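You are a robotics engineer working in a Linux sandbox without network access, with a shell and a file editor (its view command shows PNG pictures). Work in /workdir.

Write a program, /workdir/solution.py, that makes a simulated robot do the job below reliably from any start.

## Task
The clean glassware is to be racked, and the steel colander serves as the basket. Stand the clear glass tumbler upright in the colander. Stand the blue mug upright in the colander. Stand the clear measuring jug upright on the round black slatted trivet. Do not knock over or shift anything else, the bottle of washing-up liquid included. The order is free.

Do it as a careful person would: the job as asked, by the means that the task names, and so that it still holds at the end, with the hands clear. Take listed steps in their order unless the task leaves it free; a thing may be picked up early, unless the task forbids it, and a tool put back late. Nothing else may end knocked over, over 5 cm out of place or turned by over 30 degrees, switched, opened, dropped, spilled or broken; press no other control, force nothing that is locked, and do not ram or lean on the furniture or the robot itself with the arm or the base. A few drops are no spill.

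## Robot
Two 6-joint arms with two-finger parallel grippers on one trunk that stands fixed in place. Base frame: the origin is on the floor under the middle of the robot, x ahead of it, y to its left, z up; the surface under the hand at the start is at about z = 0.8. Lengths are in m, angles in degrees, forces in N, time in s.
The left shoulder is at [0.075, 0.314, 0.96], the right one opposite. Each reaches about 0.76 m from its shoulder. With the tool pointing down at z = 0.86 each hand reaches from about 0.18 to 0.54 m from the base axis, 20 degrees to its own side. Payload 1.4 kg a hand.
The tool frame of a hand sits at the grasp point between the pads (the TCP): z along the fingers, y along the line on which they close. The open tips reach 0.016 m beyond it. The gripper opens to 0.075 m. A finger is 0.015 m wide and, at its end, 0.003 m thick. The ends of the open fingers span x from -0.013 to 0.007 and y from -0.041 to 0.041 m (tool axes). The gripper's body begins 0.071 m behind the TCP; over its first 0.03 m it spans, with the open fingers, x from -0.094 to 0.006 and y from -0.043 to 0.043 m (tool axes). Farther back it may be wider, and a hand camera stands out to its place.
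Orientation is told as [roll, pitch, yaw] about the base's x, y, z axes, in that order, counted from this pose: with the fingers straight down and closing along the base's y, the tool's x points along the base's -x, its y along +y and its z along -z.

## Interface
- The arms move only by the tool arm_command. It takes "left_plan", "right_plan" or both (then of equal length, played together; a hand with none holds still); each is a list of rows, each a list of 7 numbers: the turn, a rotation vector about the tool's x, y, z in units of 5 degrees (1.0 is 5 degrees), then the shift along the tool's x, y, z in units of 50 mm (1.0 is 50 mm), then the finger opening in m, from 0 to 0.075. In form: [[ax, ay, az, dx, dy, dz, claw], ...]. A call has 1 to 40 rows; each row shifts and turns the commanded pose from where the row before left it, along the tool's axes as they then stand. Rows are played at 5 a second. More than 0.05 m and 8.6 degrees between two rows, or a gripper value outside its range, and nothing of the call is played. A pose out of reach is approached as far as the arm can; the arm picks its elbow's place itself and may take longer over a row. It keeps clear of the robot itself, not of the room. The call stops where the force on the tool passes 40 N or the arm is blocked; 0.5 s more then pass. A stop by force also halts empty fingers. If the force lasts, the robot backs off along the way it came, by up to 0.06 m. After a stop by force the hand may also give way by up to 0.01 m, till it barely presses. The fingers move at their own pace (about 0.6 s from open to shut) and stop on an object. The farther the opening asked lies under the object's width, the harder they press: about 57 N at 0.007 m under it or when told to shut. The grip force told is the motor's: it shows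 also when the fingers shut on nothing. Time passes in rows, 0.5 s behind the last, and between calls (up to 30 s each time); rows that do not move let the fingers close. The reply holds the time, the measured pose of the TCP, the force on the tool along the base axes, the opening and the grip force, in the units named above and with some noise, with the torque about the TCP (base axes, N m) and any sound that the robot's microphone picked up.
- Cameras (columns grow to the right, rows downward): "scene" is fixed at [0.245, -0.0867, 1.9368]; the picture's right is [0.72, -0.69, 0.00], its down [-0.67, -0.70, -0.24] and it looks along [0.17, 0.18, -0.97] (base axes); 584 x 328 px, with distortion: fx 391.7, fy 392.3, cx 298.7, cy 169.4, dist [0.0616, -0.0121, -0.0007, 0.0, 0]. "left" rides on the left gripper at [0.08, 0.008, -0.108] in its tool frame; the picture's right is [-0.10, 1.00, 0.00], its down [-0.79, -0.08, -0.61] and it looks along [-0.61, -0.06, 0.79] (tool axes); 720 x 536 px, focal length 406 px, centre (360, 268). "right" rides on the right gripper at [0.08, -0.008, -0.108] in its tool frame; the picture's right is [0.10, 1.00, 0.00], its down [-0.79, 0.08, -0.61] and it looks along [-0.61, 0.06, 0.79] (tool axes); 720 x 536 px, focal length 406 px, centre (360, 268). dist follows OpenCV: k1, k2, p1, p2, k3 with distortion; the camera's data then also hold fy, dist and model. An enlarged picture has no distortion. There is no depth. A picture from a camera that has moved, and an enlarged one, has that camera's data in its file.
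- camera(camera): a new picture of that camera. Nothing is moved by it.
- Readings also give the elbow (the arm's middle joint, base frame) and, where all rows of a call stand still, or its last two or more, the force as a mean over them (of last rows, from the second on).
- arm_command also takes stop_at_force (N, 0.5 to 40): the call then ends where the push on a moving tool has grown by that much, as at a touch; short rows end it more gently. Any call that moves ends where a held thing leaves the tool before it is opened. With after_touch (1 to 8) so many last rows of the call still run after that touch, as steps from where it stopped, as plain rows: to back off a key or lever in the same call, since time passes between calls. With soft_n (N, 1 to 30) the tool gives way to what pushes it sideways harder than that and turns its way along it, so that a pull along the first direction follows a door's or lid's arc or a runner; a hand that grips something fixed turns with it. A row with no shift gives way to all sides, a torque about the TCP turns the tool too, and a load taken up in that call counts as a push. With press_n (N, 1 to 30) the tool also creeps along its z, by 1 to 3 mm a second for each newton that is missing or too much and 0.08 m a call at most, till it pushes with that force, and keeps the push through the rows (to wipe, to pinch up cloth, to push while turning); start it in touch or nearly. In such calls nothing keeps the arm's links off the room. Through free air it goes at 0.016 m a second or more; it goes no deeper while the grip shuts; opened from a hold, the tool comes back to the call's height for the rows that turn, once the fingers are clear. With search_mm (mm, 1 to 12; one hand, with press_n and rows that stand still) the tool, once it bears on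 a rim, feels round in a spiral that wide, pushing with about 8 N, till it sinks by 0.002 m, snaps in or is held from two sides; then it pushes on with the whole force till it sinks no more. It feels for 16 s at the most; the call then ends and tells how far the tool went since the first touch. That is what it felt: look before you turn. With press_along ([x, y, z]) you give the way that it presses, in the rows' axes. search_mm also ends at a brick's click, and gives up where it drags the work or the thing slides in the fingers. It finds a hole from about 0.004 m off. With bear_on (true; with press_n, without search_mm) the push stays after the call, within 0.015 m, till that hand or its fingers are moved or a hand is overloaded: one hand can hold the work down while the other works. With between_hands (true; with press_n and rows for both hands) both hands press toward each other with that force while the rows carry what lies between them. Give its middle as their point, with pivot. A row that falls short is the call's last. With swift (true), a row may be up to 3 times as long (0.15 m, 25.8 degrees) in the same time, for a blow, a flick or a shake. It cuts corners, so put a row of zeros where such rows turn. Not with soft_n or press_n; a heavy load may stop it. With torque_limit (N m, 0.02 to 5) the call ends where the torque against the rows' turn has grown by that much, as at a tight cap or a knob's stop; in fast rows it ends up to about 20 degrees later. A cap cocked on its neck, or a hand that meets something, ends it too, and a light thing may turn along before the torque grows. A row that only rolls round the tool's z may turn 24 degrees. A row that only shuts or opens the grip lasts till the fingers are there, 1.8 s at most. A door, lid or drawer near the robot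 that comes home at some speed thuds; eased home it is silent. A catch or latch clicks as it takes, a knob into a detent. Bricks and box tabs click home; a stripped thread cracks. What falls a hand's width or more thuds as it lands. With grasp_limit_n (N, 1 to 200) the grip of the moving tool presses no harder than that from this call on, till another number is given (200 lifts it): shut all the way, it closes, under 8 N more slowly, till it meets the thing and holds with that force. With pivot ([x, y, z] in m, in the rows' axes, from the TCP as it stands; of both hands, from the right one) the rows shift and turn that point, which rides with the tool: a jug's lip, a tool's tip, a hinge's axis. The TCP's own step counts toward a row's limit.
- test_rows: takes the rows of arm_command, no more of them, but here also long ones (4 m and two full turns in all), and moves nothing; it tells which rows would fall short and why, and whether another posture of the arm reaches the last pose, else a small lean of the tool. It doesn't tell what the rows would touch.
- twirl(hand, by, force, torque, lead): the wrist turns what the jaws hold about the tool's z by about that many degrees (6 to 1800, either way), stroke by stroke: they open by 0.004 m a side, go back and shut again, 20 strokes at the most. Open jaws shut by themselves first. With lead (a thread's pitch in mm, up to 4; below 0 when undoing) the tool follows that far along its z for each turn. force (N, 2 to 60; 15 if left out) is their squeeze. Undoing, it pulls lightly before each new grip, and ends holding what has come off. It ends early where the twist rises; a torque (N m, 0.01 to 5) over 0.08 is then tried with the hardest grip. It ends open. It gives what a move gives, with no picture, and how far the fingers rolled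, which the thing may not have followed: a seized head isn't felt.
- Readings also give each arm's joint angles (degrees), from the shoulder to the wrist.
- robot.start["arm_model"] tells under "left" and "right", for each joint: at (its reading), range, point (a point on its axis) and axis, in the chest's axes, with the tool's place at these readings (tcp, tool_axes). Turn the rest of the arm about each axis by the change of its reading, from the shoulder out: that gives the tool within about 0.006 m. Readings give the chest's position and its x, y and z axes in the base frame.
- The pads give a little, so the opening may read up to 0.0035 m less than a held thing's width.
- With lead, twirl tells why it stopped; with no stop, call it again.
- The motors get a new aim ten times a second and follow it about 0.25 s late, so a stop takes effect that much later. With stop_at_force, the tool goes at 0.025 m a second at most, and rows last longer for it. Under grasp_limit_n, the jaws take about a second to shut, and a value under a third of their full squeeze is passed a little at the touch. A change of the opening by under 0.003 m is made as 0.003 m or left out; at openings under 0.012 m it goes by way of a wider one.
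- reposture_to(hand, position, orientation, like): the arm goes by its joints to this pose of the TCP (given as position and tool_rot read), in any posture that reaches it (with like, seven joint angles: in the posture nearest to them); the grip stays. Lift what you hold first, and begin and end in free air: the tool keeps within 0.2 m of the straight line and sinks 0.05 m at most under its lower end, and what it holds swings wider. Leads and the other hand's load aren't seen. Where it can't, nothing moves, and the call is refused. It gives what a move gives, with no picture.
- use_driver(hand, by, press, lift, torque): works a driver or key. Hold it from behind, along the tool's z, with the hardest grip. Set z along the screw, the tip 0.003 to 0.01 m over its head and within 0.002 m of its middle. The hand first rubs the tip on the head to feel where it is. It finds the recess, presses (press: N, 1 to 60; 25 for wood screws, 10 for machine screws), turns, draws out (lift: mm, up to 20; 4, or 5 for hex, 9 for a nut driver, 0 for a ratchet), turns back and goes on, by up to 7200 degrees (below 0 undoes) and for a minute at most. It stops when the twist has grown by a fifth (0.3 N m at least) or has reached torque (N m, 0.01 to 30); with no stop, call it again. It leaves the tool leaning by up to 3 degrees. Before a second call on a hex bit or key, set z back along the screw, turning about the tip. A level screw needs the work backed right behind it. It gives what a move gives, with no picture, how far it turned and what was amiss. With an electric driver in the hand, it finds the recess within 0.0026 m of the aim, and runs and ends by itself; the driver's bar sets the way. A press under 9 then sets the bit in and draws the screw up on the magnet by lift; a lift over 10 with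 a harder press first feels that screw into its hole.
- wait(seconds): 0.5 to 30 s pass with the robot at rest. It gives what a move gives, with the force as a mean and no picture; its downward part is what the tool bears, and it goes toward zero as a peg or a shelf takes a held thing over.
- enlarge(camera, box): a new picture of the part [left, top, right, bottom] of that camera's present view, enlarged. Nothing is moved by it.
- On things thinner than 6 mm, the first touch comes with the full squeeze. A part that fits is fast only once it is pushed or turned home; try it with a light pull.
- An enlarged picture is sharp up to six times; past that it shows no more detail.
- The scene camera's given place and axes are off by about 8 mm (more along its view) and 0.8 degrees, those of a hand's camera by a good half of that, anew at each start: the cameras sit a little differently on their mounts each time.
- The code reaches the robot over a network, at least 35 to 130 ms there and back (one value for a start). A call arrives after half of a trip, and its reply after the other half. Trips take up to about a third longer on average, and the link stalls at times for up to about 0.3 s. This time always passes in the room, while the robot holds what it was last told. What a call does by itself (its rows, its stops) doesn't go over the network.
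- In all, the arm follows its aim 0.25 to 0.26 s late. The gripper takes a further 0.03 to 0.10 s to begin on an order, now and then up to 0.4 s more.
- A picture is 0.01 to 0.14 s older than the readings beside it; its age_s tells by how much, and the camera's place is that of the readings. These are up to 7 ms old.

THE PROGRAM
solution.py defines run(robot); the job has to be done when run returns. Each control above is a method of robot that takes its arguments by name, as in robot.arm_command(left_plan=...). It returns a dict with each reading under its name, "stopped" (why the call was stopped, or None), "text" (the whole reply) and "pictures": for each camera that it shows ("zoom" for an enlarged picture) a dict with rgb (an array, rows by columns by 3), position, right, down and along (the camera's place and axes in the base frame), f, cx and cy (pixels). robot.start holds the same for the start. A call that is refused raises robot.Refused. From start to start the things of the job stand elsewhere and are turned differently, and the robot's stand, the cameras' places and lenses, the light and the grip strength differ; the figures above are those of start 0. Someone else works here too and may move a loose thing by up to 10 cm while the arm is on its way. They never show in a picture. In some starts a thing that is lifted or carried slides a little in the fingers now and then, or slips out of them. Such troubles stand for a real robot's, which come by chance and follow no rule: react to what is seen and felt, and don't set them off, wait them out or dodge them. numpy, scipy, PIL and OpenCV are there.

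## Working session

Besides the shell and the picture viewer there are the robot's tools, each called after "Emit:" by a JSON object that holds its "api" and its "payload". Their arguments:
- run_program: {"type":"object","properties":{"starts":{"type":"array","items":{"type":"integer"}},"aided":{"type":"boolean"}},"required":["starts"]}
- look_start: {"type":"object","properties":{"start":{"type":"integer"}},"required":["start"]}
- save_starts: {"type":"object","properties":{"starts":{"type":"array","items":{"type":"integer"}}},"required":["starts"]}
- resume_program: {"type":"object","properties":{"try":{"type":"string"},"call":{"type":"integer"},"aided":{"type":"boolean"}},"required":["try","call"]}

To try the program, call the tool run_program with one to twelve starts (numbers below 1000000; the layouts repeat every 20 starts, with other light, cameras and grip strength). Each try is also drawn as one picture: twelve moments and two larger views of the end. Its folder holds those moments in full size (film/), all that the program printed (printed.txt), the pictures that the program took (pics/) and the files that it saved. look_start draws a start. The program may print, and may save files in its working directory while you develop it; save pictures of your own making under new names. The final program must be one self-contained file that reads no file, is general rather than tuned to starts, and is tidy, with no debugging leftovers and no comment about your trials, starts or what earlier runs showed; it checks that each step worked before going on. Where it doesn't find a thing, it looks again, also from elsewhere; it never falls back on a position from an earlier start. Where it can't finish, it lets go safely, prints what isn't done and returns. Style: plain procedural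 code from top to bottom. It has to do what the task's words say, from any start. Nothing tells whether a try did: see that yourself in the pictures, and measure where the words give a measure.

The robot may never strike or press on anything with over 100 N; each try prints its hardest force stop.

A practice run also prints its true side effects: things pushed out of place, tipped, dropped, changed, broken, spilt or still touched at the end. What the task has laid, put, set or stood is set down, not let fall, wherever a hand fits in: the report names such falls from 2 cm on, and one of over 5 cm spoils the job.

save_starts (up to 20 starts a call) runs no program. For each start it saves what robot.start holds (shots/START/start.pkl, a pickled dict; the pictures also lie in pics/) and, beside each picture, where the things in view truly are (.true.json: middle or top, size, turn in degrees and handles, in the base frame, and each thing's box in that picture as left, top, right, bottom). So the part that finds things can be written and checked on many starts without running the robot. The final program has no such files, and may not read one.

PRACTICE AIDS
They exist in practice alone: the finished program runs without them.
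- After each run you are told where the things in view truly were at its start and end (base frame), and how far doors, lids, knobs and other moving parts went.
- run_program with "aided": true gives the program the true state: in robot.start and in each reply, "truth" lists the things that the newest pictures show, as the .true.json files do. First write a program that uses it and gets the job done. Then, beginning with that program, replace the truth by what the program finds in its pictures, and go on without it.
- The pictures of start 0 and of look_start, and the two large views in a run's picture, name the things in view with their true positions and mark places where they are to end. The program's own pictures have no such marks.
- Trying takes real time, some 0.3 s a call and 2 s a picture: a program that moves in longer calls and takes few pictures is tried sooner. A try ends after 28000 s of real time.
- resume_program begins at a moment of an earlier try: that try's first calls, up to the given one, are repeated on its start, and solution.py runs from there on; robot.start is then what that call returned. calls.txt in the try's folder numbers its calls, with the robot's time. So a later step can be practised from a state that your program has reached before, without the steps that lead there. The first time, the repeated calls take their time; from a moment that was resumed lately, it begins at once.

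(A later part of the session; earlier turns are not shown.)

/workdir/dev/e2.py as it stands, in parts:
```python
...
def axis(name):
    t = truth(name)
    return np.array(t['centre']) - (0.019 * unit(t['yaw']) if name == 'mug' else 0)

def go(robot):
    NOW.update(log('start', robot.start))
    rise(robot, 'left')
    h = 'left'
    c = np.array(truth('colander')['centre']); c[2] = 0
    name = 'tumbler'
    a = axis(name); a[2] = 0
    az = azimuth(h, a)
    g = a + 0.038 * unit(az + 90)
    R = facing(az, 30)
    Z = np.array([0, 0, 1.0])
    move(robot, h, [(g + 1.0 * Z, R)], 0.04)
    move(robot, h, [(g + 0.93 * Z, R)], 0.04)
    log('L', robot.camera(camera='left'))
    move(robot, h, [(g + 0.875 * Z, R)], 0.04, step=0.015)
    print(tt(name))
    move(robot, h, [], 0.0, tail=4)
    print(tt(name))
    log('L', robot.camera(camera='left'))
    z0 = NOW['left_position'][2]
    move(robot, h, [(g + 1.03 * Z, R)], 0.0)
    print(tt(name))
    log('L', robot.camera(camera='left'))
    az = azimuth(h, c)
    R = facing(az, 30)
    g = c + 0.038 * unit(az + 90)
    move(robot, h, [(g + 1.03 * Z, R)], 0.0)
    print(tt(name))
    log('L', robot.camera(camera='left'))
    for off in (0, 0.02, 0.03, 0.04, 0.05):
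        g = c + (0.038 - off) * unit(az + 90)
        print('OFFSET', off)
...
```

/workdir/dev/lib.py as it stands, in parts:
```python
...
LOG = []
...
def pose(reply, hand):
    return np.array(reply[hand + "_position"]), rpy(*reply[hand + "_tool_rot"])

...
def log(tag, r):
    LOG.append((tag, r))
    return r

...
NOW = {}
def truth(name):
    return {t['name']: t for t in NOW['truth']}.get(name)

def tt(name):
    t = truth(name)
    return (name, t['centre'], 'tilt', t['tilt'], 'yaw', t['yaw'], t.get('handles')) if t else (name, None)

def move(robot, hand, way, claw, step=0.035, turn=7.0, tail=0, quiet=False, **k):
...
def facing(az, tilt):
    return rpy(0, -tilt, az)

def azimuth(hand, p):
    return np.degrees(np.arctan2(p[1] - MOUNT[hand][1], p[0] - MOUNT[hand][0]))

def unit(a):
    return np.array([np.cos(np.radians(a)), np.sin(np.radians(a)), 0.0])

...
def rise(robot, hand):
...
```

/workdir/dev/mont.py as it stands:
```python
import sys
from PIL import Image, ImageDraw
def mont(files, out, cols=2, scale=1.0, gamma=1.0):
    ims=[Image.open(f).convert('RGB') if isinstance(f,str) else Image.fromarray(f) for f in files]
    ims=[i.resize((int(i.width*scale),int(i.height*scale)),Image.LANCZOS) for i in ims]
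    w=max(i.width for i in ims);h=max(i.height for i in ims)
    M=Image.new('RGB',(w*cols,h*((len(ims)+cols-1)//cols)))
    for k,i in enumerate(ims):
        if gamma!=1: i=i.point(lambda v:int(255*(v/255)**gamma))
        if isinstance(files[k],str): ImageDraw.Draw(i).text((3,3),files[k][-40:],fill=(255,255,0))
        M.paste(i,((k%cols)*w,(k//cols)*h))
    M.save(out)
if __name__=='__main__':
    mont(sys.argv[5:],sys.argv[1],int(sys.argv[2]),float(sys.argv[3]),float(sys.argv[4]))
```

Emit:
{"api": "run_program", "payload": {"starts": [0], "aided": true}}

```text
start 0: the program ran to its end; ended at 43 s after 50 calls; force stops 0; side effects: none; picture: runs/003_start0/film.png
truly, at the start (base frame, m): tumbler middle [0.553, 0.335, 0.846], turned 161.0 degrees; colander middle [0.443, 0.043, 0.862], turned 173.0 degrees; mug middle [0.391, 0.348, 0.847], turned -1.0 degrees; measuring jug middle [0.437, -0.254, 0.872], turned 60.0 degrees; trivet middle [0.72, -0.08, 0.809], turned -90.0 degrees; washing-up liquid middle [0.868, 0.07, 0.912], turned 49.0 degrees; cup of peas middle [0.63, -0.24, 0.838], turned -90.0 degrees; cup of sweetcorn middle [0.755, -0.285, 0.838], turned -90.0 degrees; top counter unit drawer middle [0.56, 0.605, 0.684], slid to 0.0 (shut 0.0, open 0.475); right burner knob middle [0.639, 0.432, 0.851], turned to 0.0 degrees (shut 0.0, open 160.0); second counter unit drawer middle [0.56, 0.605, 0.562], slid to 0.0 (shut 0.0, open 0.475)
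truly, at the end (base frame, m): tumbler middle [0.587, 0.297, 0.846], turned 161.0 degrees; colander middle [0.443, 0.043, 0.862], turned 173.0 degrees; mug middle [0.391, 0.348, 0.847], turned -1.0 degrees; measuring jug middle [0.437, -0.254, 0.872], turned 60.0 degrees; trivet middle [0.72, -0.08, 0.809], turned -90.0 degrees; washing-up liquid middle [0.868, 0.07, 0.912], turned 49.0 degrees; cup of peas middle [0.63, -0.24, 0.838], turned -90.0 degrees; cup of sweetcorn middle [0.755, -0.285, 0.838], turned -90.0 degrees; wooden spatula middle [0.81, 0.2, 0.806], turned -2.0 degrees
truly, parts that move: top counter unit drawer slides from 0 (shut) to 475 (open) mm: 0 at the start, 0 to 0 on the way, 0 at the end; right burner knob turns from 0 (shut) to 160 (open) degrees: 0 at the start, 0 to 0 on the way, 0 at the end; second counter unit drawer slides from 0 (shut) to 475 (open) mm: 0 at the start, 0 to 0 on the way, 0 at the end
31.4 [0.4472, 0.0483, 0.9697] [-0.1, -30.3, -33.8] F [-5.5, 5.5, -3.3] M [-0.07, -0.11, -0.03] w 0.0 43.7 [32.9, 23.8, 0.0, 80.5, 45.5, 89.4, -0.7] None
OFFSET 0.04
[0.4419 0.0413 0.9492] t 32.2 [0.4439, 0.0426, 0.9564] [-0.1, -30.5, -33.9] F [-2.2, 2.6, -0.6] M [-0.03, 0.02, -0.05] w 0.0 43.7 [33.8, 23.8, 0.0, 83.5, 42.2, 89.9, -0.1] None
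[0.4419 0.0413 0.9492] t 33.1 [0.4409, 0.0413, 0.9494] [-0.1, -30.1, -33.7] F [-4.9, 4.9, -1.4] M [-0.07, -0.05, -0.09] w 0.0 44.0 [34.2, 23.8, 0.0, 84.9, 41.2, 90.1, 0.4] None
('tumbler', [0.587, 0.297, 0.846], 'tilt', 0, 'yaw', 161.0, None)
[0.4423, 0.0401, 0.9485] [1.0, 0.3, 2.7] ('tumbler', [0.587, 0.297, 0.846], 'tilt', 0, 'yaw', 161.0, None) ([0.443, 0.043, 0.862], 'tilt', 0)
[0.4413, 0.0408, 0.9426] [-0.8, 0.0, 1.7] ('tumbler', [0.587, 0.297, 0.846], 'tilt', 0, 'yaw', 161.0, None) ([0.443, 0.043, 0.862], 'tilt', 0)
[0.4417, 0.0405, 0.9374] [0.7, 1.0, 0.9] ('tumbler', [0.587, 0.297, 0.846], 'tilt', 0, 'yaw', 161.0, None) ([0.443, 0.043, 0.862], 'tilt', 0)
[0.4402, 0.0404, 0.9323] [0.7, 0.7, 2.0] ('tumbler', [0.587, 0.297, 0.846], 'tilt', 0, 'yaw', 161.0, None) ([0.443, 0.043, 0.862], 'tilt', 0)
[0.4402 0.0404 0.9723] t 37.6 [0.4402, 0.0415, 0.9618] [-0.1, -29.4, -33.7] F [-4.5, 3.8, -2.4] M [-0.08, -0.08, -0.04] w 0.0 44.0 [34.2, 24.2, 0.0, 81.5, 45.0, 90.1, 0.4] None
OFFSET 0.05
[0.4363 0.033  0.9492] t 38.4 [0.4364, 0.0315, 0.9552] [0.2, -30.1, -34.2] F [1.4, 1.1, 1.0] M [0.04, 0.08, -0.03] w 0.0 43.9 [35.7, 24.2, 0.0, 83.1, 42.7, 91.0, 1.4] None
[0.4363 0.033  0.9492] t 39.2 [0.4356, 0.0327, 0.9486] [0.1, -29.9, -34.0] F [2.6, -0.1, 1.5] M [0.04, 0.06, -0.02] w 0.0 43.5 [35.6, 24.2, 0.0, 84.6, 41.4, 91.0, 1.5] None
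('tumbler', [0.587, 0.297, 0.846], 'tilt', 0, 'yaw', 161.0, None)
[0.4367, 0.0325, 0.946] [1.8, -0.9, 2.9] ('tumbler', [0.587, 0.297, 0.846], 'tilt', 0, 'yaw', 161.0, None) ([0.443, 0.043, 0.862], 'tilt', 0)
[0.4362, 0.0319, 0.9421] [0.6, -0.7, 1.6] ('tumbler', [0.587, 0.297, 0.846], 'tilt', 0, 'yaw', 161.0, None) ([0.443, 0.043, 0.862], 'tilt', 0)
[0.4373, 0.0321, 0.9384] [0.7, -0.1, 1.6] ('tumbler', [0.587, 0.297, 0.846], 'tilt', 0, 'yaw', 161.0, None) ([0.443, 0.043, 0.862], 'tilt', 0)
[0.4364, 0.0323, 0.9335] [0.5, -0.4, 2.7] ('tumbler', [0.587, 0.297, 0.846], 'tilt', 0, 'yaw', 161.0, None) ([0.443, 0.043, 0.862], 'tilt', 0)
[0.4364 0.0323 0.9735] t 43.4 [0.4364, 0.0322, 0.9657] [0.1, -29.9, -33.9] F [-3.3, 2.4, -3.1] M [-0.05, -0.07, 0.01] w 0.0 44.1 [35.6, 24.2, 0.0, 80.6, 45.3, 90.9, 1.4] None
```

```bash
cd /workdir; head -14 runs/003_start0/printed.txt | cut -c1-250; ls runs/003_start0/pics
```

```text
[0.2961 0.5629 1.032 ] t 2.0 [0.2968, 0.5634, 1.0276] [4.6, -4.2, -0.8] F [0.8, -1.2, -0.2] M [-0.09, -0.03, 0.05] w 0.0751 0.0 [-42.9, 21.0, 0.0, 68.3, 84.6, 90.4, -43.6] None
[0.5503 0.3729 1.    ] t 4.6 [0.5462, 0.3729, 1.0065] [0.4, -30.3, 3.7] F [-7.9, -0.5, -3.9] M [-0.01, 0.01, -0.08] w 0.04 0.0 [-8.9, 32.6, 0.0, 58.9, 58.3, 87.8, -4.5] None
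[0.5503 0.3729 0.93  ] t 5.8 [0.556, 0.3752, 0.9367] [0.3, -31.1, 3.9] F [1.8, 0.4, 3.3] M [0.0, 0.11, -0.05] w 0.04 0.0 [-9.0, 32.9, 0.0, 74.6, 41.4, 87.7, -4.4] None
[0.5503 0.3729 0.875 ] t 7.5 [0.5471, 0.3725, 0.8743] [0.0, -29.8, 4.2] F [-0.8, 1.3, 1.3] M [-0.03, 0.1, -0.05] w 0.04 0.0 [-8.9, 34.6, 0.0, 85.9, 29.7, 87.7, -4.0] None
('tumbler', [0.587, 0.297, 0.846], 'tilt', 0, 'yaw', 161.0, None)
[0.5471 0.3725 0.8743] t 9.1 [0.547, 0.3725, 0.8742] [0.0, -29.8, 4.2] F [-0.7, 0.0, 1.3] M [0.01, 0.0, 0.0] w 0.0 43.3 [-8.9, 34.6, 0.0, 85.9, 29.7, 87.7, -4.0] None
('tumbler', [0.587, 0.297, 0.846], 'tilt', 0, 'yaw', 161.0, None)
[0.5503 0.3729 1.03  ] t 10.8 [0.5533, 0.3725, 1.025] [0.0, -29.7, 4.2] F [-10.1, -1.9, -5.6] M [0.01, -0.1, -0.01] w 0.0 43.3 [-8.8, 37.5, 0.0, 46.2, 66.6, 87.7, -4.0] None
('tumbler', [0.587, 0.297, 0.846], 'tilt', 0, 'yaw', 161.0, None)
[0.4642 0.0746 1.03  ] t 13.3 [0.4642, 0.0719, 1.0325] [-0.6, -30.4, -33.5] F [-7.2, 4.0, -5.0] M [-0.08, -0.03, -0.07] w 0.0 43.8 [28.8, 26.4, 0.0, 62.3, 61.0, 87.1, -4.0] None
('tumbler', [0.587, 0.297, 0.846], 'tilt', 0, 'yaw', 161.0, None)
OFFSET 0
[0.4642 0.0746 0.9492] t 14.7 [0.4624, 0.0734, 0.9424] [-0.1, -28.9, -33.9] F [-1.0, 1.3, -1.3] M [-0.07, -0.02, -0.05] w 0.0 43.5 [28.9, 25.4, 0.0, 83.9, 41.9, 87.4, -4.4] None
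[0.4642 0.0746 0.9492] t 15.5 [0.4641, 0.0753, 0.947] [-0.1, -29.7, -33.8] F [4.7, -3.3, 0.8] M [0.0, 0.06, 0.03] w 0.0 44.3 [28.6, 24.8, 0.0, 84.0, 41.7, 87.4, -4.5] None
000_left.json
000_left.png
000_right.json
000_right.png
000_scene.json
000_scene.png
005_left.json
005_left.png
008_left.json
008_left.png
010_left.json
010_left.png
013_left.json
013_left.png
021_left.json
021_left.png
022_zoom.json
022_zoom.png
047_left.json
047_left.png
048_zoom.json
048_zoom.png
```

```bash
cd /workdir; python3 - <<'EOF'
import pickle
L=pickle.load(open('runs/003_start0/log.pkl','rb'))
for tag,r in L[:6]:
    print(tag,r.get('time_s'),r.get('left_position'),[t['centre'] for t in r['truth'] if t['name']=='tumbler'])
s=open('dev/e2.py').read()
old=s[s.index("    a = axis(name); a[2] = 0"):s.index("    log('L', robot.camera(camera='left'))")]
new='''    Z = np.array([0, 0, 1.0])
    for z in (1.0, 0.94, 0.93):
        a = axis(name); a[2] = 0
        az = azimuth(h, a)
        g = a + 0.038 * unit(az + 90)
        R = facing(az, 30)
        move(robot, h, [(g + z * Z, R)], 0.04)
'''
open('dev/e2.py','w').write(s.replace(old,new))
EOF
cat dev/lib.py dev/e2.py > solution.py
```

```text
start 0.0 [0.2961, 0.5629, 0.882] [[0.553, 0.335, 0.846]]
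mv 2.0 [0.2968, 0.5634, 1.0276] [[0.553, 0.335, 0.846]]
mv 4.6 [0.5462, 0.3729, 1.0065] [[0.553, 0.335, 0.846]]
mv 5.8 [0.556, 0.3752, 0.9367] [[0.587, 0.297, 0.846]]
L None None [[0.587, 0.297, 0.846]]
mv 7.5 [0.5471, 0.3725, 0.8743] [[0.587, 0.297, 0.846]]
```

Emit:
{"api": "run_program", "payload": {"starts": [0], "aided": true}}

```text
start 0: the program ran to its end; ended at 44 s after 51 calls; force stops 0; side effects: tumbler tipped; tumbler was dropped, not set down; tumbler was let fall 6 cm into its place; picture: runs/004_start0/film.png
truly, at the start (base frame, m): tumbler middle [0.553, 0.335, 0.846], turned 161.0 degrees; colander middle [0.443, 0.043, 0.862], turned 173.0 degrees; mug middle [0.391, 0.348, 0.847], turned -1.0 degrees; measuring jug middle [0.437, -0.254, 0.872], turned 60.0 degrees; trivet middle [0.72, -0.08, 0.809], turned -90.0 degrees; washing-up liquid middle [0.868, 0.07, 0.912], turned 49.0 degrees; cup of peas middle [0.63, -0.24, 0.838], turned -90.0 degrees; cup of sweetcorn middle [0.755, -0.285, 0.838], turned -90.0 degrees; top counter unit drawer middle [0.56, 0.605, 0.684], slid to 0.0 (shut 0.0, open 0.475); right burner knob middle [0.639, 0.432, 0.851], turned to 0.0 degrees (shut 0.0, open 160.0); second counter unit drawer middle [0.56, 0.605, 0.562], slid to 0.0 (shut 0.0, open 0.475)
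truly, at the end (base frame, m): tumbler middle [0.569, 0.475, 0.838], turned 173.0 degrees; colander middle [0.443, 0.043, 0.862], turned 173.0 degrees; mug middle [0.391, 0.348, 0.847], turned -1.0 degrees; measuring jug middle [0.437, -0.254, 0.872], turned 60.0 degrees; trivet middle [0.72, -0.08, 0.809], turned -90.0 degrees; washing-up liquid middle [0.868, 0.07, 0.912], turned 49.0 degrees; cup of peas middle [0.63, -0.24, 0.838], turned -90.0 degrees; cup of sweetcorn middle [0.755, -0.285, 0.838], turned -90.0 degrees; wooden spatula middle [0.81, 0.2, 0.806], turned -2.0 degrees
truly, parts that move: top counter unit drawer slides from 0 (shut) to 475 (open) mm: 0 at the start, 0 to 0 on the way, 0 at the end; right burner knob turns from 0 (shut) to 160 (open) degrees: 0 at the start, 0 to 0 on the way, 0 at the end; second counter unit drawer slides from 0 (shut) to 475 (open) mm: 0 at the start, 0 to 0 on the way, 0 at the end
 [0.4462, 0.05, 0.9664] [-0.1, -29.8, -33.8] F [-1.3, 1.0, -3.2] M [-0.06, -0.1, -0.04] w 0.0 43.7 [32.8, 23.8, 0.0, 81.1, 45.3, 89.4, -0.9] None
OFFSET 0.04
[0.4419 0.0413 0.9541] t 33.5 [0.444, 0.0408, 0.9637] [0.4, -30.6, -34.2] F [-1.7, 1.9, -0.7] M [-0.03, 0.02, -0.06] w 0.0 44.0 [34.1, 23.9, 0.0, 81.8, 43.7, 90.3, -0.1] None
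[0.4419 0.0413 0.9541] t 34.3 [0.4419, 0.0419, 0.9548] [0.0, -30.1, -33.7] F [1.7, -0.3, 1.4] M [0.07, 0.09, -0.02] w 0.0 43.7 [34.1, 23.9, 0.0, 83.7, 42.4, 90.2, 0.3] None
('tumbler', [0.569, 0.475, 0.838], 'tilt', 87, 'yaw', 173.0, None)
[0.4415, 0.0416, 0.9496] [-1.5, 1.6, 0.2] ('tumbler', [0.569, 0.475, 0.838], 'tilt', 87, 'yaw', 173.0, None) ([0.443, 0.043, 0.862], 'tilt', 0)
[0.4417, 0.0414, 0.9453] [1.5, -0.7, 2.7] ('tumbler', [0.569, 0.475, 0.838], 'tilt', 87, 'yaw', 173.0, None) ([0.443, 0.043, 0.862], 'tilt', 0)
[0.4411, 0.0413, 0.9414] [0.8, 0.3, 1.9] ('tumbler', [0.569, 0.475, 0.838], 'tilt', 87, 'yaw', 173.0, None) ([0.443, 0.043, 0.862], 'tilt', 0)
[0.4414, 0.0412, 0.9371] [0.9, 0.2, 3.3] ('tumbler', [0.569, 0.475, 0.838], 'tilt', 87, 'yaw', 173.0, None) ([0.443, 0.043, 0.862], 'tilt', 0)
[0.4414 0.0412 0.9771] t 38.7 [0.4417, 0.042, 0.9701] [-0.1, -29.9, -33.6] F [-4.4, 4.4, -3.3] M [-0.04, -0.07, 0.03] w 0.0 43.9 [34.1, 23.9, 0.0, 80.1, 46.2, 90.2, 0.5] None
OFFSET 0.05
[0.4363 0.033  0.9541] t 39.5 [0.437, 0.0318, 0.9619] [-0.3, -30.4, -33.6] F [0.1, 0.3, 1.7] M [0.07, 0.12, -0.08] w 0.0 43.8 [35.5, 23.9, 0.0, 82.1, 43.6, 90.7, 1.6] None
[0.4363 0.033  0.9541] t 40.3 [0.4356, 0.0327, 0.9526] [0.0, -30.1, -33.7] F [-4.6, 4.0, -0.4] M [-0.01, -0.03, -0.01] w 0.0 43.6 [35.6, 24.0, 0.0, 84.0, 42.0, 91.0, 1.6] None
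('tumbler', [0.569, 0.475, 0.838], 'tilt', 87, 'yaw', 173.0, None)
[0.4361, 0.0322, 0.9505] [-0.1, -0.1, 1.8] ('tumbler', [0.569, 0.475, 0.838], 'tilt', 87, 'yaw', 173.0, None) ([0.443, 0.043, 0.862], 'tilt', 0)
[0.4356, 0.033, 0.9453] [0.0, 0.5, 1.4] ('tumbler', [0.569, 0.475, 0.838], 'tilt', 87, 'yaw', 173.0, None) ([0.443, 0.043, 0.862], 'tilt', 0)
[0.4354, 0.0333, 0.9395] [1.8, -1.4, 2.9] ('tumbler', [0.569, 0.475, 0.838], 'tilt', 87, 'yaw', 173.0, None) ([0.443, 0.043, 0.862], 'tilt', 0)
[0.4355, 0.0323, 0.9353] [0.2, -0.3, 1.3] ('tumbler', [0.569, 0.475, 0.838], 'tilt', 87, 'yaw', 173.0, None) ([0.443, 0.043, 0.862], 'tilt', 0)
[0.4355 0.0323 0.9753] t 44.4 [0.4339, 0.0343, 0.9634] [0.1, -29.1, -33.8] F [-3.0, 3.1, -3.4] M [-0.08, -0.04, -0.01] w 0.0 43.8 [35.6, 24.2, 0.0, 80.8, 45.9, 91.0, 1.6] None
```

```bash
cd /workdir; head -14 runs/004_start0/printed.txt | cut -c1-250; ls runs/004_start0/pics; P=runs/004_start0/pics; python3 dev/mont.py /tmp/a.png 2 1 0.8 $P/006_left.png $P/009_left.png $P/011_left.png
```

```text
[0.2961 0.5629 1.032 ] t 2.0 [0.2978, 0.5631, 1.0291] [4.8, -4.4, -0.9] F [4.5, 3.0, 2.7] M [-0.09, -0.02, 0.0] w 0.0751 0.0 [-42.8, 20.9, 0.0, 68.0, 84.6, 90.5, -43.5] None
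[0.5503 0.3729 1.    ] t 4.7 [0.5454, 0.3736, 1.0045] [0.2, -30.1, 4.0] F [-8.6, -0.8, -4.2] M [0.0, -0.02, -0.07] w 0.04 0.0 [-9.0, 32.5, 0.0, 59.5, 58.0, 87.7, -4.3] None
[0.5503 0.3729 0.94  ] t 5.7 [0.555, 0.3761, 0.9446] [0.2, -30.9, 4.1] F [5.7, 0.7, 2.9] M [0.02, 0.13, 0.04] w 0.04 0.0 [-9.1, 32.9, 0.0, 72.8, 43.5, 87.6, -4.3] None
[0.5503 0.3729 0.93  ] t 6.5 [0.5486, 0.3734, 0.9258] [0.2, -29.4, 4.1] F [-2.6, 1.1, 0.5] M [-0.07, -0.03, -0.01] w 0.04 0.0 [-8.9, 33.0, 0.0, 76.4, 41.4, 87.8, -4.2] None
[0.5503 0.3729 0.875 ] t 8.1 [0.5522, 0.3715, 0.8797] [0.1, -30.4, 4.0] F [0.7, -0.5, 2.3] M [0.0, 0.09, -0.03] w 0.04 0.0 [-8.7, 34.8, 0.0, 84.4, 30.4, 87.7, -4.1] None
('tumbler', [0.553, 0.335, 0.846], 'tilt', 0, 'yaw', 161.0, None)
[0.5522 0.3715 0.8797] t 9.8 [0.5528, 0.3712, 0.8791] [0.0, -30.7, 4.0] F [0.2, 0.3, 1.2] M [0.04, 0.05, -0.02] w 0.0058 56.5 [-8.7, 34.8, 0.0, 84.6, 29.9, 87.6, -4.1] None
('tumbler', [0.556, 0.336, 0.847], 'tilt', 1, 'yaw', 165.0, None)
[0.5503 0.3729 1.03  ] t 12.1 [0.5496, 0.3722, 1.0271] [0.3, -30.0, 4.0] F [2.4, -0.4, 1.5] M [0.0, 0.04, -0.04] w 0.0 43.8 [-8.7, 35.9, 0.0, 48.5, 65.6, 88.0, -4.1] stopped in row 5 (left hand): the held thing left the tool; the commanded pose is no
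     {'stopped in row 5 (left hand)': 'the held thing left the tool; the commanded pose is now the measured one'}
('tumbler', [0.569, 0.475, 0.838], 'tilt', 87, 'yaw', 173.0, None)
[0.4642 0.0746 1.03  ] t 14.7 [0.4646, 0.0754, 1.0324] [-0.4, -30.7, -33.5] F [0.1, 0.1, -0.1] M [-0.02, 0.01, 0.04] w 0.0 43.5 [28.4, 25.6, 0.0, 63.5, 60.3, 87.0, -4.4] None
('tumbler', [0.569, 0.475, 0.838], 'tilt', 87, 'yaw', 173.0, None)
OFFSET 0
000_left.json
000_left.png
000_right.json
000_right.png
000_scene.json
000_scene.png
006_left.json
006_left.png
009_left.json
009_left.png
012_left.json
012_left.png
014_left.json
014_left.png
022_left.json
022_left.png
023_zoom.json
023_zoom.png
048_left.json
048_left.png
049_zoom.json
049_zoom.pngTraceback (most recent call last):
  File "/workdir/dev/mont.py", line 14, in <module>
    mont(sys.argv[5:],sys.argv[1],int(sys.argv[2]),float(sys.argv[3]),float(sys.argv[4]))
    ~~~~^^^^^^^^^^^^^^^^^^^^^^^^^^^^^^^^^^^^^^^^^^^^^^^^^^^^^^^^^^^^^^^^^^^^^^^^^^^^^^^^^
  File "/workdir/dev/mont.py", line 4, in mont
    ims=[Image.open(f).convert('RGB') if isinstance(f,str) else Image.fromarray(f) for f in files]
         ~~~~~~~~~~^^^
    fp = builtins.open(filename, "rb")
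FileNotFoundError: [Errno 2] No such file or directory: 'runs/004_start0/pics/011_left.png'
```

View /tmp/a.png

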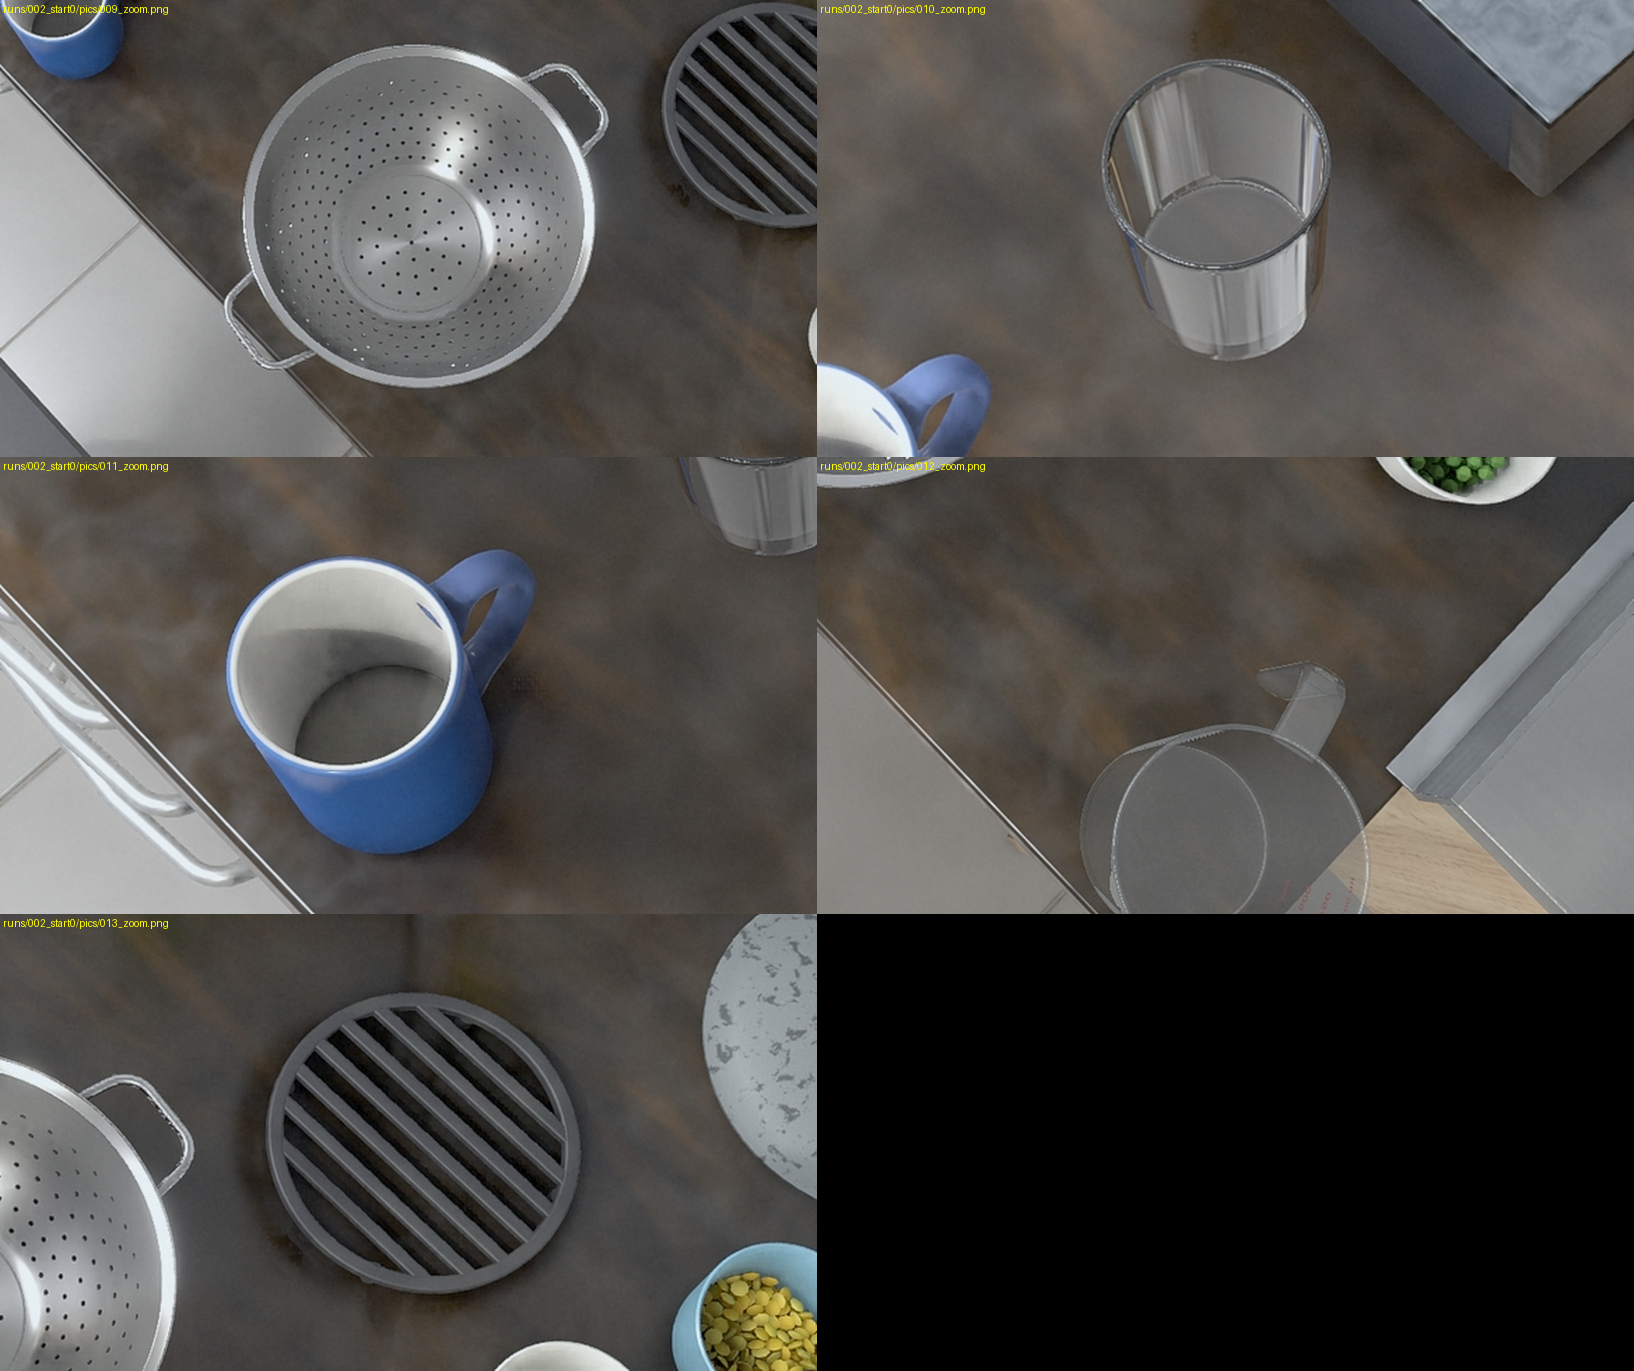

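```bash
cd /workdir; P=runs/004_start0/pics; python3 dev/mont.py /tmp/a.png 3 0.75 0.8 $P/006_left.png $P/009_left.png $P/012_left.png
```

```text
(no output)
```

View /tmp/a.png

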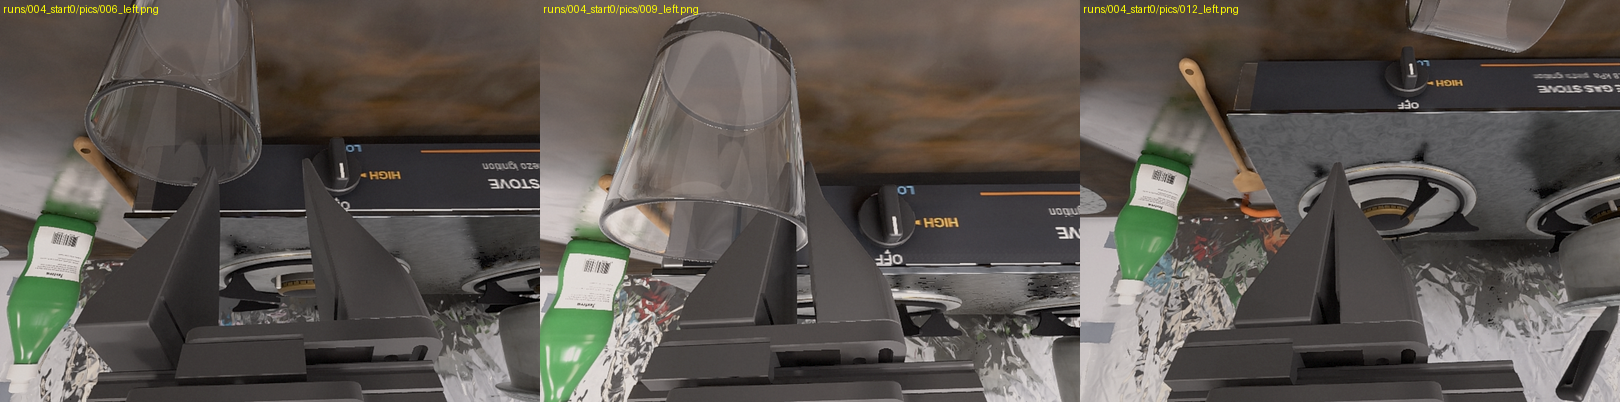

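```bash
cd /workdir; head -10 runs/004_start0/calls.txt; python3 - <<'EOF'
s=open('dev/e2.py').read()
a=s.index("    rise(robot, 'left')"); b=s.index("    az = azimuth(h, c)")
new='''    h = 'left'; name='tumbler'
    log('S', robot.camera(camera='scene'))
    NOW['scene']=LOG[-1][1]['pictures']['scene']; NOW['truth']=LOG[-1][1]['truth']
    c = np.array(truth('colander')['centre']); c[2] = 0
    Z = np.array([0, 0, 1.0])
    p,R=pose(NOW,h)
    z0=p[2]
    for dz in (0.01,0.02,0.03,0.04,0.06,0.09,0.12,0.15):
        r=move(robot,h,[(p+dz*Z,R)],0.0,step=0.01)
        print(tt(name))
        if r['stopped']: return
'''
open('dev/e3.py','w').write(s[:a]+new+s[b:])
EOF
cat dev/lib.py dev/e3.py > solution.py
```

```text
1 2.0 s arm_command
2 4.7 s arm_command
3 5.7 s arm_command
4 6.5 s arm_command
5 6.5 s camera
6 8.1 s arm_command
7 9.8 s arm_command
8 9.8 s camera
9 12.1 s arm_command
10 12.2 s camera
```

Emit:
{"api": "resume_program", "payload": {"try": "004_start0", "call": 7, "aided": true}}

```text
start 0: the program ran to its end; ended at 72 s after 76 calls; force stops 0; side effects: tumbler is still touched; picture: runs/005_start0/film.png
truly, at the start (base frame, m): tumbler middle [0.553, 0.335, 0.846], turned 161.0 degrees; colander middle [0.443, 0.043, 0.862], turned 173.0 degrees; mug middle [0.391, 0.348, 0.847], turned -1.0 degrees; measuring jug middle [0.437, -0.254, 0.872], turned 60.0 degrees; trivet middle [0.72, -0.08, 0.809], turned -90.0 degrees; washing-up liquid middle [0.868, 0.07, 0.912], turned 49.0 degrees; cup of peas middle [0.63, -0.24, 0.838], turned -90.0 degrees; cup of sweetcorn middle [0.755, -0.285, 0.838], turned -90.0 degrees; top counter unit drawer middle [0.56, 0.605, 0.684], slid to 0.0 (shut 0.0, open 0.475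); right burner knob middle [0.639, 0.432, 0.851], turned to 0.0 degrees (shut 0.0, open 160.0); second counter unit drawer middle [0.56, 0.605, 0.562], slid to 0.0 (shut 0.0, open 0.475)
truly, at the end (base frame, m): tumbler middle [0.423, 0.007, 0.89], turned 126.0 degrees; colander middle [0.434, 0.011, 0.862], turned 180.0 degrees; mug middle [0.391, 0.348, 0.847], turned -1.0 degrees; measuring jug middle [0.437, -0.254, 0.872], turned 60.0 degrees; trivet middle [0.72, -0.08, 0.809], turned -90.0 degrees; washing-up liquid middle [0.868, 0.07, 0.912], turned 49.0 degrees; cup of peas middle [0.63, -0.24, 0.838], turned -90.0 degrees; cup of sweetcorn middle [0.755, -0.285, 0.838], turned -90.0 degrees; wooden spatula middle [0.81, 0.2, 0.806], turned -2.0 degrees; right burner knob middle [0.639, 0.432, 0.851], turned to 0.0 degrees (shut 0.0, open 160.0)
truly, parts that move: top counter unit drawer slides from 0 (shut) to 475 (open) mm: 0 at the start, 0 to 0 on the way, 0 at the end; right burner knob turns from 0 (shut) to 160 (open) degrees: 0 at the start, 0 to 0 on the way, 0 at the end; second counter unit drawer slides from 0 (shut) to 475 (open) mm: 0 at the start, 0 to 0 on the way, 0 at the end
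0)
[0.4432, 0.0392, 0.9249] [-1.1, 0.7, 0.4] ('tumbler', [0.43, 0.015, 0.87], 'tilt', 3, 'yaw', 126.0, None) ([0.434, 0.011, 0.862], 'tilt', 0)
[0.4451, 0.0377, 0.9249] [3.1, -1.3, 2.8] ('tumbler', [0.433, 0.013, 0.87], 'tilt', 3, 'yaw', 126.0, None) ([0.434, 0.011, 0.862], 'tilt', 0)
[0.4451 0.0377 0.9649] t 61.9 [0.4425, 0.0406, 0.9462] [-0.1, -30.0, -33.8] F [-0.8, 1.9, -5.5] M [-0.01, -0.11, -0.03] w 0.0041 56.9 [34.1, 24.3, 0.0, 85.0, 40.7, 90.1, 0.3] None
OFFSET 0.05
[0.4363 0.033  0.9541] t 62.6 [0.4369, 0.0349, 0.9515] [0.2, -29.7, -34.0] F [-0.1, 0.2, -4.9] M [0.06, -0.09, -0.05] w 0.0041 56.8 [35.3, 24.3, 0.0, 83.7, 42.3, 90.8, 1.2] None
[0.4363 0.033  0.9541] t 63.4 [0.437, 0.0328, 0.9566] [0.2, -30.0, -34.0] F [6.2, -2.5, -1.7] M [0.08, 0.02, -0.04] w 0.0041 57.0 [35.5, 24.2, 0.0, 82.8, 43.0, 90.9, 1.3] None
('tumbler', [0.423, 0.009, 0.9], 'tilt', 2, 'yaw', 126.0, None)
[0.4373, 0.0314, 0.9546] [5.4, -2.9, -1.3] ('tumbler', [0.424, 0.007, 0.898], 'tilt', 2, 'yaw', 126.0, None) ([0.434, 0.011, 0.862], 'tilt', 0)
[0.4365, 0.0318, 0.9496] [4.0, -1.9, 0.3] ('tumbler', [0.423, 0.008, 0.893], 'tilt', 2, 'yaw', 126.0, None) ([0.434, 0.011, 0.862], 'tilt', 0)
[0.4369, 0.0314, 0.9464] [4.0, -1.6, -2.0] ('tumbler', [0.423, 0.008, 0.89], 'tilt', 2, 'yaw', 126.0, None) ([0.434, 0.011, 0.862], 'tilt', 0)
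[0.4369, 0.0312, 0.9428] [2.8, -2.1, -1.2] ('tumbler', [0.424, 0.007, 0.886], 'tilt', 2, 'yaw', 126.0, None) ([0.434, 0.011, 0.862], 'tilt', 0)
[0.4369, 0.031, 0.9392] [3.0, -1.6, -0.7] ('tumbler', [0.424, 0.007, 0.883], 'tilt', 2, 'yaw', 126.0, None) ([0.434, 0.011, 0.862], 'tilt', 0)
[0.4375, 0.0306, 0.9359] [-0.7, 2.1, -1.0] ('tumbler', [0.424, 0.007, 0.88], 'tilt', 2, 'yaw', 126.0, None) ([0.434, 0.011, 0.862], 'tilt', 0)
[0.4379, 0.0302, 0.9321] [2.9, -0.7, -0.8] ('tumbler', [0.425, 0.006, 0.876], 'tilt', 3, 'yaw', 126.0, None) ([0.434, 0.011, 0.862], 'tilt', 0)
[0.4378, 0.0299, 0.9292] [0.9, 0.0, -1.1] ('tumbler', [0.425, 0.006, 0.873], 'tilt', 3, 'yaw', 126.0, None) ([0.434, 0.011, 0.862], 'tilt', 0)
[0.4382, 0.03, 0.9256] [0.2, 0.2, 0.0] ('tumbler', [0.426, 0.006, 0.87], 'tilt', 3, 'yaw', 126.0, None) ([0.434, 0.011, 0.862], 'tilt', 0)
[0.4402, 0.0276, 0.9255] [4.0, -1.0, 2.1] ('tumbler', [0.428, 0.003, 0.87], 'tilt', 4, 'yaw', 126.0, None) ([0.434, 0.011, 0.862], 'tilt', 0)
[0.4402 0.0276 0.9655] t 72.4 [0.4367, 0.0313, 0.9467] [0.0, -30.3, -34.0] F [0.7, 0.4, -5.1] M [0.0, -0.13, -0.01] w 0.0041 57.5 [35.7, 24.2, 0.0, 85.0, 40.4, 90.8, 1.4] None
```

```bash
cd /workdir; sed -e "s/('tumbler', //; s/'tilt', //g; s/'yaw', //; s/, None//; s/ M \[[^]]*\]//; s/ \[[^]]*\] None$//" runs/005_start0/printed.txt | cut -c1-150 | head -80; ls runs/005_start0/pics/*.png
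```

```text
[0.5531 0.3714 0.8891] t 10.9 [0.5518, 0.371, 0.8799] [-0.1, -30.4, 4.0] F [-4.3, -0.1, -3.4] w 0.0058 57.4
[0.555, 0.335, 0.847], 1, 165.0)
[0.5531 0.3714 0.8991] t 11.9 [0.544, 0.3704, 0.8899] [-0.2, -27.7, 4.1] F [-4.4, -0.4, -4.7] w 0.0058 56.9
[0.545, 0.334, 0.857], 4, 165.0)
[0.5531 0.3714 0.9091] t 13.3 [0.5488, 0.372, 0.8977] [0.5, -29.0, 3.9] F [-6.4, -1.5, -4.9] w 0.0058 57.0
[0.551, 0.337, 0.863], 2, 165.0)
[0.5531 0.3714 0.9191] t 14.5 [0.5549, 0.3713, 0.9189] [0.2, -30.9, 3.8] F [-0.5, 0.3, -6.0] w 0.0104 2.9
[0.559, 0.342, 0.877], 9, 166.0)
[0.5531 0.3714 0.9391] t 15.7 [0.5517, 0.3712, 0.939] [0.0, -31.0, 4.0] F [1.6, 0.3, -4.0] w 0.0052 57.0
[0.56, 0.334, 0.896], 4, 168.0)
[0.5531 0.3714 0.9691] t 17.1 [0.5519, 0.3707, 0.978] [0.1, -31.4, 4.0] F [-4.1, -0.5, -5.1] w 0.0049 56.7
[0.561, 0.335, 0.929], 4, 168.0)
[0.5531 0.3714 0.9991] t 18.3 [0.5522, 0.3716, 1.0053] [-0.2, -31.6, 4.1] F [-5.4, -0.8, -4.7] w 0.0046 57.3
[0.562, 0.334, 0.957], 4, 168.0)
[0.5531 0.3714 1.0291] t 19.4 [0.5537, 0.3715, 1.0289] [-0.2, -30.8, 4.1] F [-7.9, -1.8, -6.6] w 0.0046 57.0
[0.562, 0.335, 0.98], 3, 168.0)
[0.4642 0.0746 1.03  ] t 21.9 [0.4649, 0.0805, 1.0317] [2.1, -30.1, -34.7] F [-4.2, 3.3, -4.4] w 0.0046 57.1
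[0.451, 0.054, 0.98], 4, 130.0)
OFFSET 0
[0.4642 0.0746 0.9541] t 23.2 [0.4648, 0.0674, 0.9556] [-1.4, -30.1, -34.2] F [3.7, -2.6, 0.9] w 0.0046 57.1
[0.4642 0.0746 0.9541] t 24.0 [0.4645, 0.0666, 0.9526] [-1.6, -30.5, -33.5] F [4.7, -4.1, 1.6] w 0.0046 56.7
[0.448, 0.037, 0.903], 2, 130.0)
[0.4646, 0.066, 0.9482] [3.9, -3.6, 0.9] [0.448, 0.036, 0.899], 2, 130.0) ([0.422, -0.009, 0.862], 0)
[0.4646, 0.064, 0.9453] [4.4, -5.0, 1.3] [0.448, 0.034, 0.896], 3, 130.0) ([0.422, -0.009, 0.863], 0)
[0.4638, 0.0665, 0.9391] [1.5, -2.9, 0.5] [0.448, 0.037, 0.89], 2, 130.0) ([0.427, -0.002, 0.862], 0)
[0.4628, 0.0653, 0.9355] [7.0, -4.0, 1.8] [0.446, 0.035, 0.887], 3, 130.0) ([0.427, -0.002, 0.862], 0)
[0.4628, 0.0668, 0.9304] [3.8, -5.0, 1.7] [0.447, 0.037, 0.882], 3, 130.0) ([0.43, 0.004, 0.862], 0)
[0.462, 0.0657, 0.9274] [2.0, -2.8, 0.9] [0.446, 0.036, 0.879], 3, 130.0) ([0.43, 0.004, 0.862], 0)
[0.4617, 0.0648, 0.9244] [1.0, -1.8, 1.4] [0.445, 0.035, 0.876], 3, 130.0) ([0.431, 0.006, 0.862], 0)
[0.4619, 0.0645, 0.9213] [-0.3, -1.2, 2.8] [0.446, 0.034, 0.873], 3, 130.0) ([0.432, 0.008, 0.862], 0)
[0.4626, 0.0643, 0.9185] [1.2, -2.4, 1.7] [0.447, 0.034, 0.871], 4, 130.0) ([0.433, 0.01, 0.862], 0)
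[0.464, 0.0634, 0.9184] [1.8, -3.6, 3.3] [0.448, 0.033, 0.871], 4, 130.0) ([0.434, 0.01, 0.862], 0)
[0.464  0.0634 0.9584] t 33.1 [0.4619, 0.0733, 0.9378] [0.2, -29.4, -33.2] F [-5.4, 2.9, -5.3] w 0.0046 56.8
OFFSET 0.02
[0.453  0.0579 0.9541] t 33.9 [0.4554, 0.0648, 0.9473] [0.7, -28.8, -33.9] F [-2.3, 1.3, -4.6] w 0.0046 56.8
[0.453  0.0579 0.9541] t 34.7 [0.4534, 0.0582, 0.9526] [0.4, -29.6, -34.3] F [3.1, -2.0, -3.3] w 0.0046 57.3
[0.44, 0.034, 0.901], 2, 130.0)
[0.4553, 0.0573, 0.9526] [4.5, -2.9, -0.7] [0.442, 0.033, 0.901], 3, 130.0) ([0.434, 0.011, 0.862], 0)
[0.4545, 0.0576, 0.9479] [5.2, -4.0, 0.4] [0.441, 0.033, 0.896], 2, 130.0) ([0.434, 0.011, 0.862], 0)
[0.4545, 0.0573, 0.9434] [3.3, -1.6, -1.7] [0.441, 0.033, 0.892], 3, 130.0) ([0.434, 0.011, 0.862], 0)
[0.4542, 0.0568, 0.9387] [3.7, -1.8, -0.1] [0.441, 0.032, 0.888], 3, 130.0) ([0.434, 0.011, 0.862], 0)
[0.4539, 0.0564, 0.9347] [3.4, -1.8, -0.3] [0.441, 0.032, 0.884], 3, 130.0) ([0.434, 0.011, 0.862], 0)
[0.4539, 0.0566, 0.9309] [1.7, -1.5, -0.7] [0.441, 0.032, 0.88], 3, 130.0) ([0.434, 0.011, 0.862], 0)
[0.454, 0.0563, 0.9276] [4.2, -1.5, 0.2] [0.441, 0.032, 0.876], 3, 130.0) ([0.434, 0.011, 0.862], 0)
[0.4539, 0.0561, 0.9236] [0.3, 0.8, -0.5] [0.441, 0.032, 0.873], 3, 130.0) ([0.434, 0.011, 0.862], 0)
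[0.4549, 0.0557, 0.9211] [1.1, -0.6, -0.8] [0.442, 0.031, 0.87], 3, 130.0) ([0.434, 0.011, 0.862], 0)
[0.4564, 0.0539, 0.9208] [2.8, -0.7, 2.2] [0.444, 0.029, 0.87], 4, 130.0) ([0.434, 0.011, 0.862], 0)
[0.4564 0.0539 0.9608] t 43.6 [0.453, 0.0575, 0.9405] [0.0, -29.8, -34.2] F [-0.3, 0.2, -6.8] w 0.0046 56.7
OFFSET 0.03
[0.4475 0.0496 0.9541] t 44.5 [0.4485, 0.0497, 0.9543] [0.3, -29.8, -34.4] F [1.1, 0.5, -5.5] w 0.0046 57.6
[0.4475 0.0496 0.9541] t 45.2 [0.4478, 0.049, 0.9586] [-0.1, -30.4, -33.7] F [5.7, -3.2, -0.8] w 0.0046 57.0
[0.434, 0.024, 0.907], 2, 130.0)
[0.4474, 0.0492, 0.9535] [5.1, -2.8, -1.7] [0.434, 0.024, 0.902], 2, 130.0) ([0.434, 0.011, 0.862], 0)
[0.447, 0.0491, 0.949] [5.5, -2.7, 0.3] [0.434, 0.025, 0.897], 2, 130.0) ([0.434, 0.011, 0.862], 0)
[0.4473, 0.0491, 0.9454] [3.2, -1.5, -2.0] [0.434, 0.024, 0.894], 3, 130.0) ([0.434, 0.011, 0.862], 0)
[0.4473, 0.0489, 0.9421] [2.8, -2.2, -1.8] [0.434, 0.024, 0.891], 3, 130.0) ([0.434, 0.011, 0.862], 0)
[0.4477, 0.0487, 0.9378] [2.1, -0.4, -1.1] [0.434, 0.024, 0.884], 2, 129.0) ([0.434, 0.011, 0.862], 0)
[0.4478, 0.0485, 0.9346] [1.8, -1.3, -1.3] [0.435, 0.024, 0.879], 3, 126.0) ([0.434, 0.011, 0.862], 0)
[0.4488, 0.0477, 0.933] [1.4, 1.0, -0.2] [0.436, 0.023, 0.878], 3, 126.0) ([0.434, 0.011, 0.862], 0)
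[0.4488 0.0477 0.973 ] t 51.8 [0.4468, 0.0497, 0.9589] [-0.1, -30.1, -33.7] F [-0.3, 0.4, -5.8] w 0.0041 56.8
OFFSET 0.04
[0.4419 0.0413 0.9541] t 52.6 [0.4419, 0.0408, 0.9588] [-0.1, -30.3, -33.8] F [2.7, -1.2, -2.8] w 0.0041 57.4
[0.4419 0.0413 0.9541] t 53.4 [0.4424, 0.0408, 0.9584] [-0.1, -30.4, -33.8] F [-0.1, 0.2, -3.5] w 0.0041 56.9
[0.429, 0.016, 0.902], 2, 126.0)
[0.4434, 0.0398, 0.9565] [2.5, -1.5, 0.6] [0.43, 0.015, 0.901], 2, 126.0) ([0.434, 0.011, 0.862], 0)
[0.4428, 0.0399, 0.9517] [5.4, -3.6, -1.2] [0.429, 0.015, 0.896], 2, 126.0) ([0.434, 0.011, 0.862], 0)
[0.4432, 0.0398, 0.9484] [2.9, -2.2, 0.0] [0.43, 0.015, 0.893], 2, 126.0) ([0.434, 0.011, 0.862], 0)
[0.4431, 0.0393, 0.944] [1.0, 0.7, -0.8] [0.43, 0.015, 0.889], 3, 126.0) ([0.434, 0.011, 0.862], 0)
[0.444, 0.0392, 0.9407] [0.8, 0.5, -0.4] [0.431, 0.014, 0.885], 3, 126.0) ([0.434, 0.011, 0.862], 0)
[0.4435, 0.0398, 0.935] [1.6, -0.8, 0.4] [0.43, 0.015, 0.879], 3, 126.0) ([0.434, 0.011, 0.862], 0)
[0.4437, 0.0395, 0.9296] [0.1, -0.2, -1.2] [0.431, 0.015, 0.874], 3, 126.0) ([0.434, 0.011, 0.862], 0)
[0.4432, 0.0392, 0.9249] [-1.1, 0.7, 0.4] [0.43, 0.015, 0.87], 3, 126.0) ([0.434, 0.011, 0.862], 0)
[0.4451, 0.0377, 0.9249] [3.1, -1.3, 2.8] [0.433, 0.013, 0.87], 3, 126.0) ([0.434, 0.011, 0.862], 0)
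[0.4451 0.0377 0.9649] t 61.9 [0.4425, 0.0406, 0.9462] [-0.1, -30.0, -33.8] F [-0.8, 1.9, -5.5] w 0.0041 56.9
OFFSET 0.05
[0.4363 0.033  0.9541] t 62.6 [0.4369, 0.0349, 0.9515] [0.2, -29.7, -34.0] F [-0.1, 0.2, -4.9] w 0.0041 56.8
[0.4363 0.033  0.9541] t 63.4 [0.437, 0.0328, 0.9566] [0.2, -30.0, -34.0] F [6.2, -2.5, -1.7] w 0.0041 57.0
[0.423, 0.009, 0.9], 2, 126.0)
[0.4373, 0.0314, 0.9546] [5.4, -2.9, -1.3] [0.424, 0.007, 0.898], 2, 126.0) ([0.434, 0.011, 0.862], 0)
[0.4365, 0.0318, 0.9496] [4.0, -1.9, 0.3] [0.423, 0.008, 0.893], 2, 126.0) ([0.434, 0.011, 0.862], 0)
runs/005_start0/pics/010_scene.png
runs/005_start0/pics/022_left.png
runs/005_start0/pics/036_left.png
runs/005_start0/pics/037_zoom.png
runs/005_start0/pics/078_left.png
runs/005_start0/pics/079_zoom.png
```

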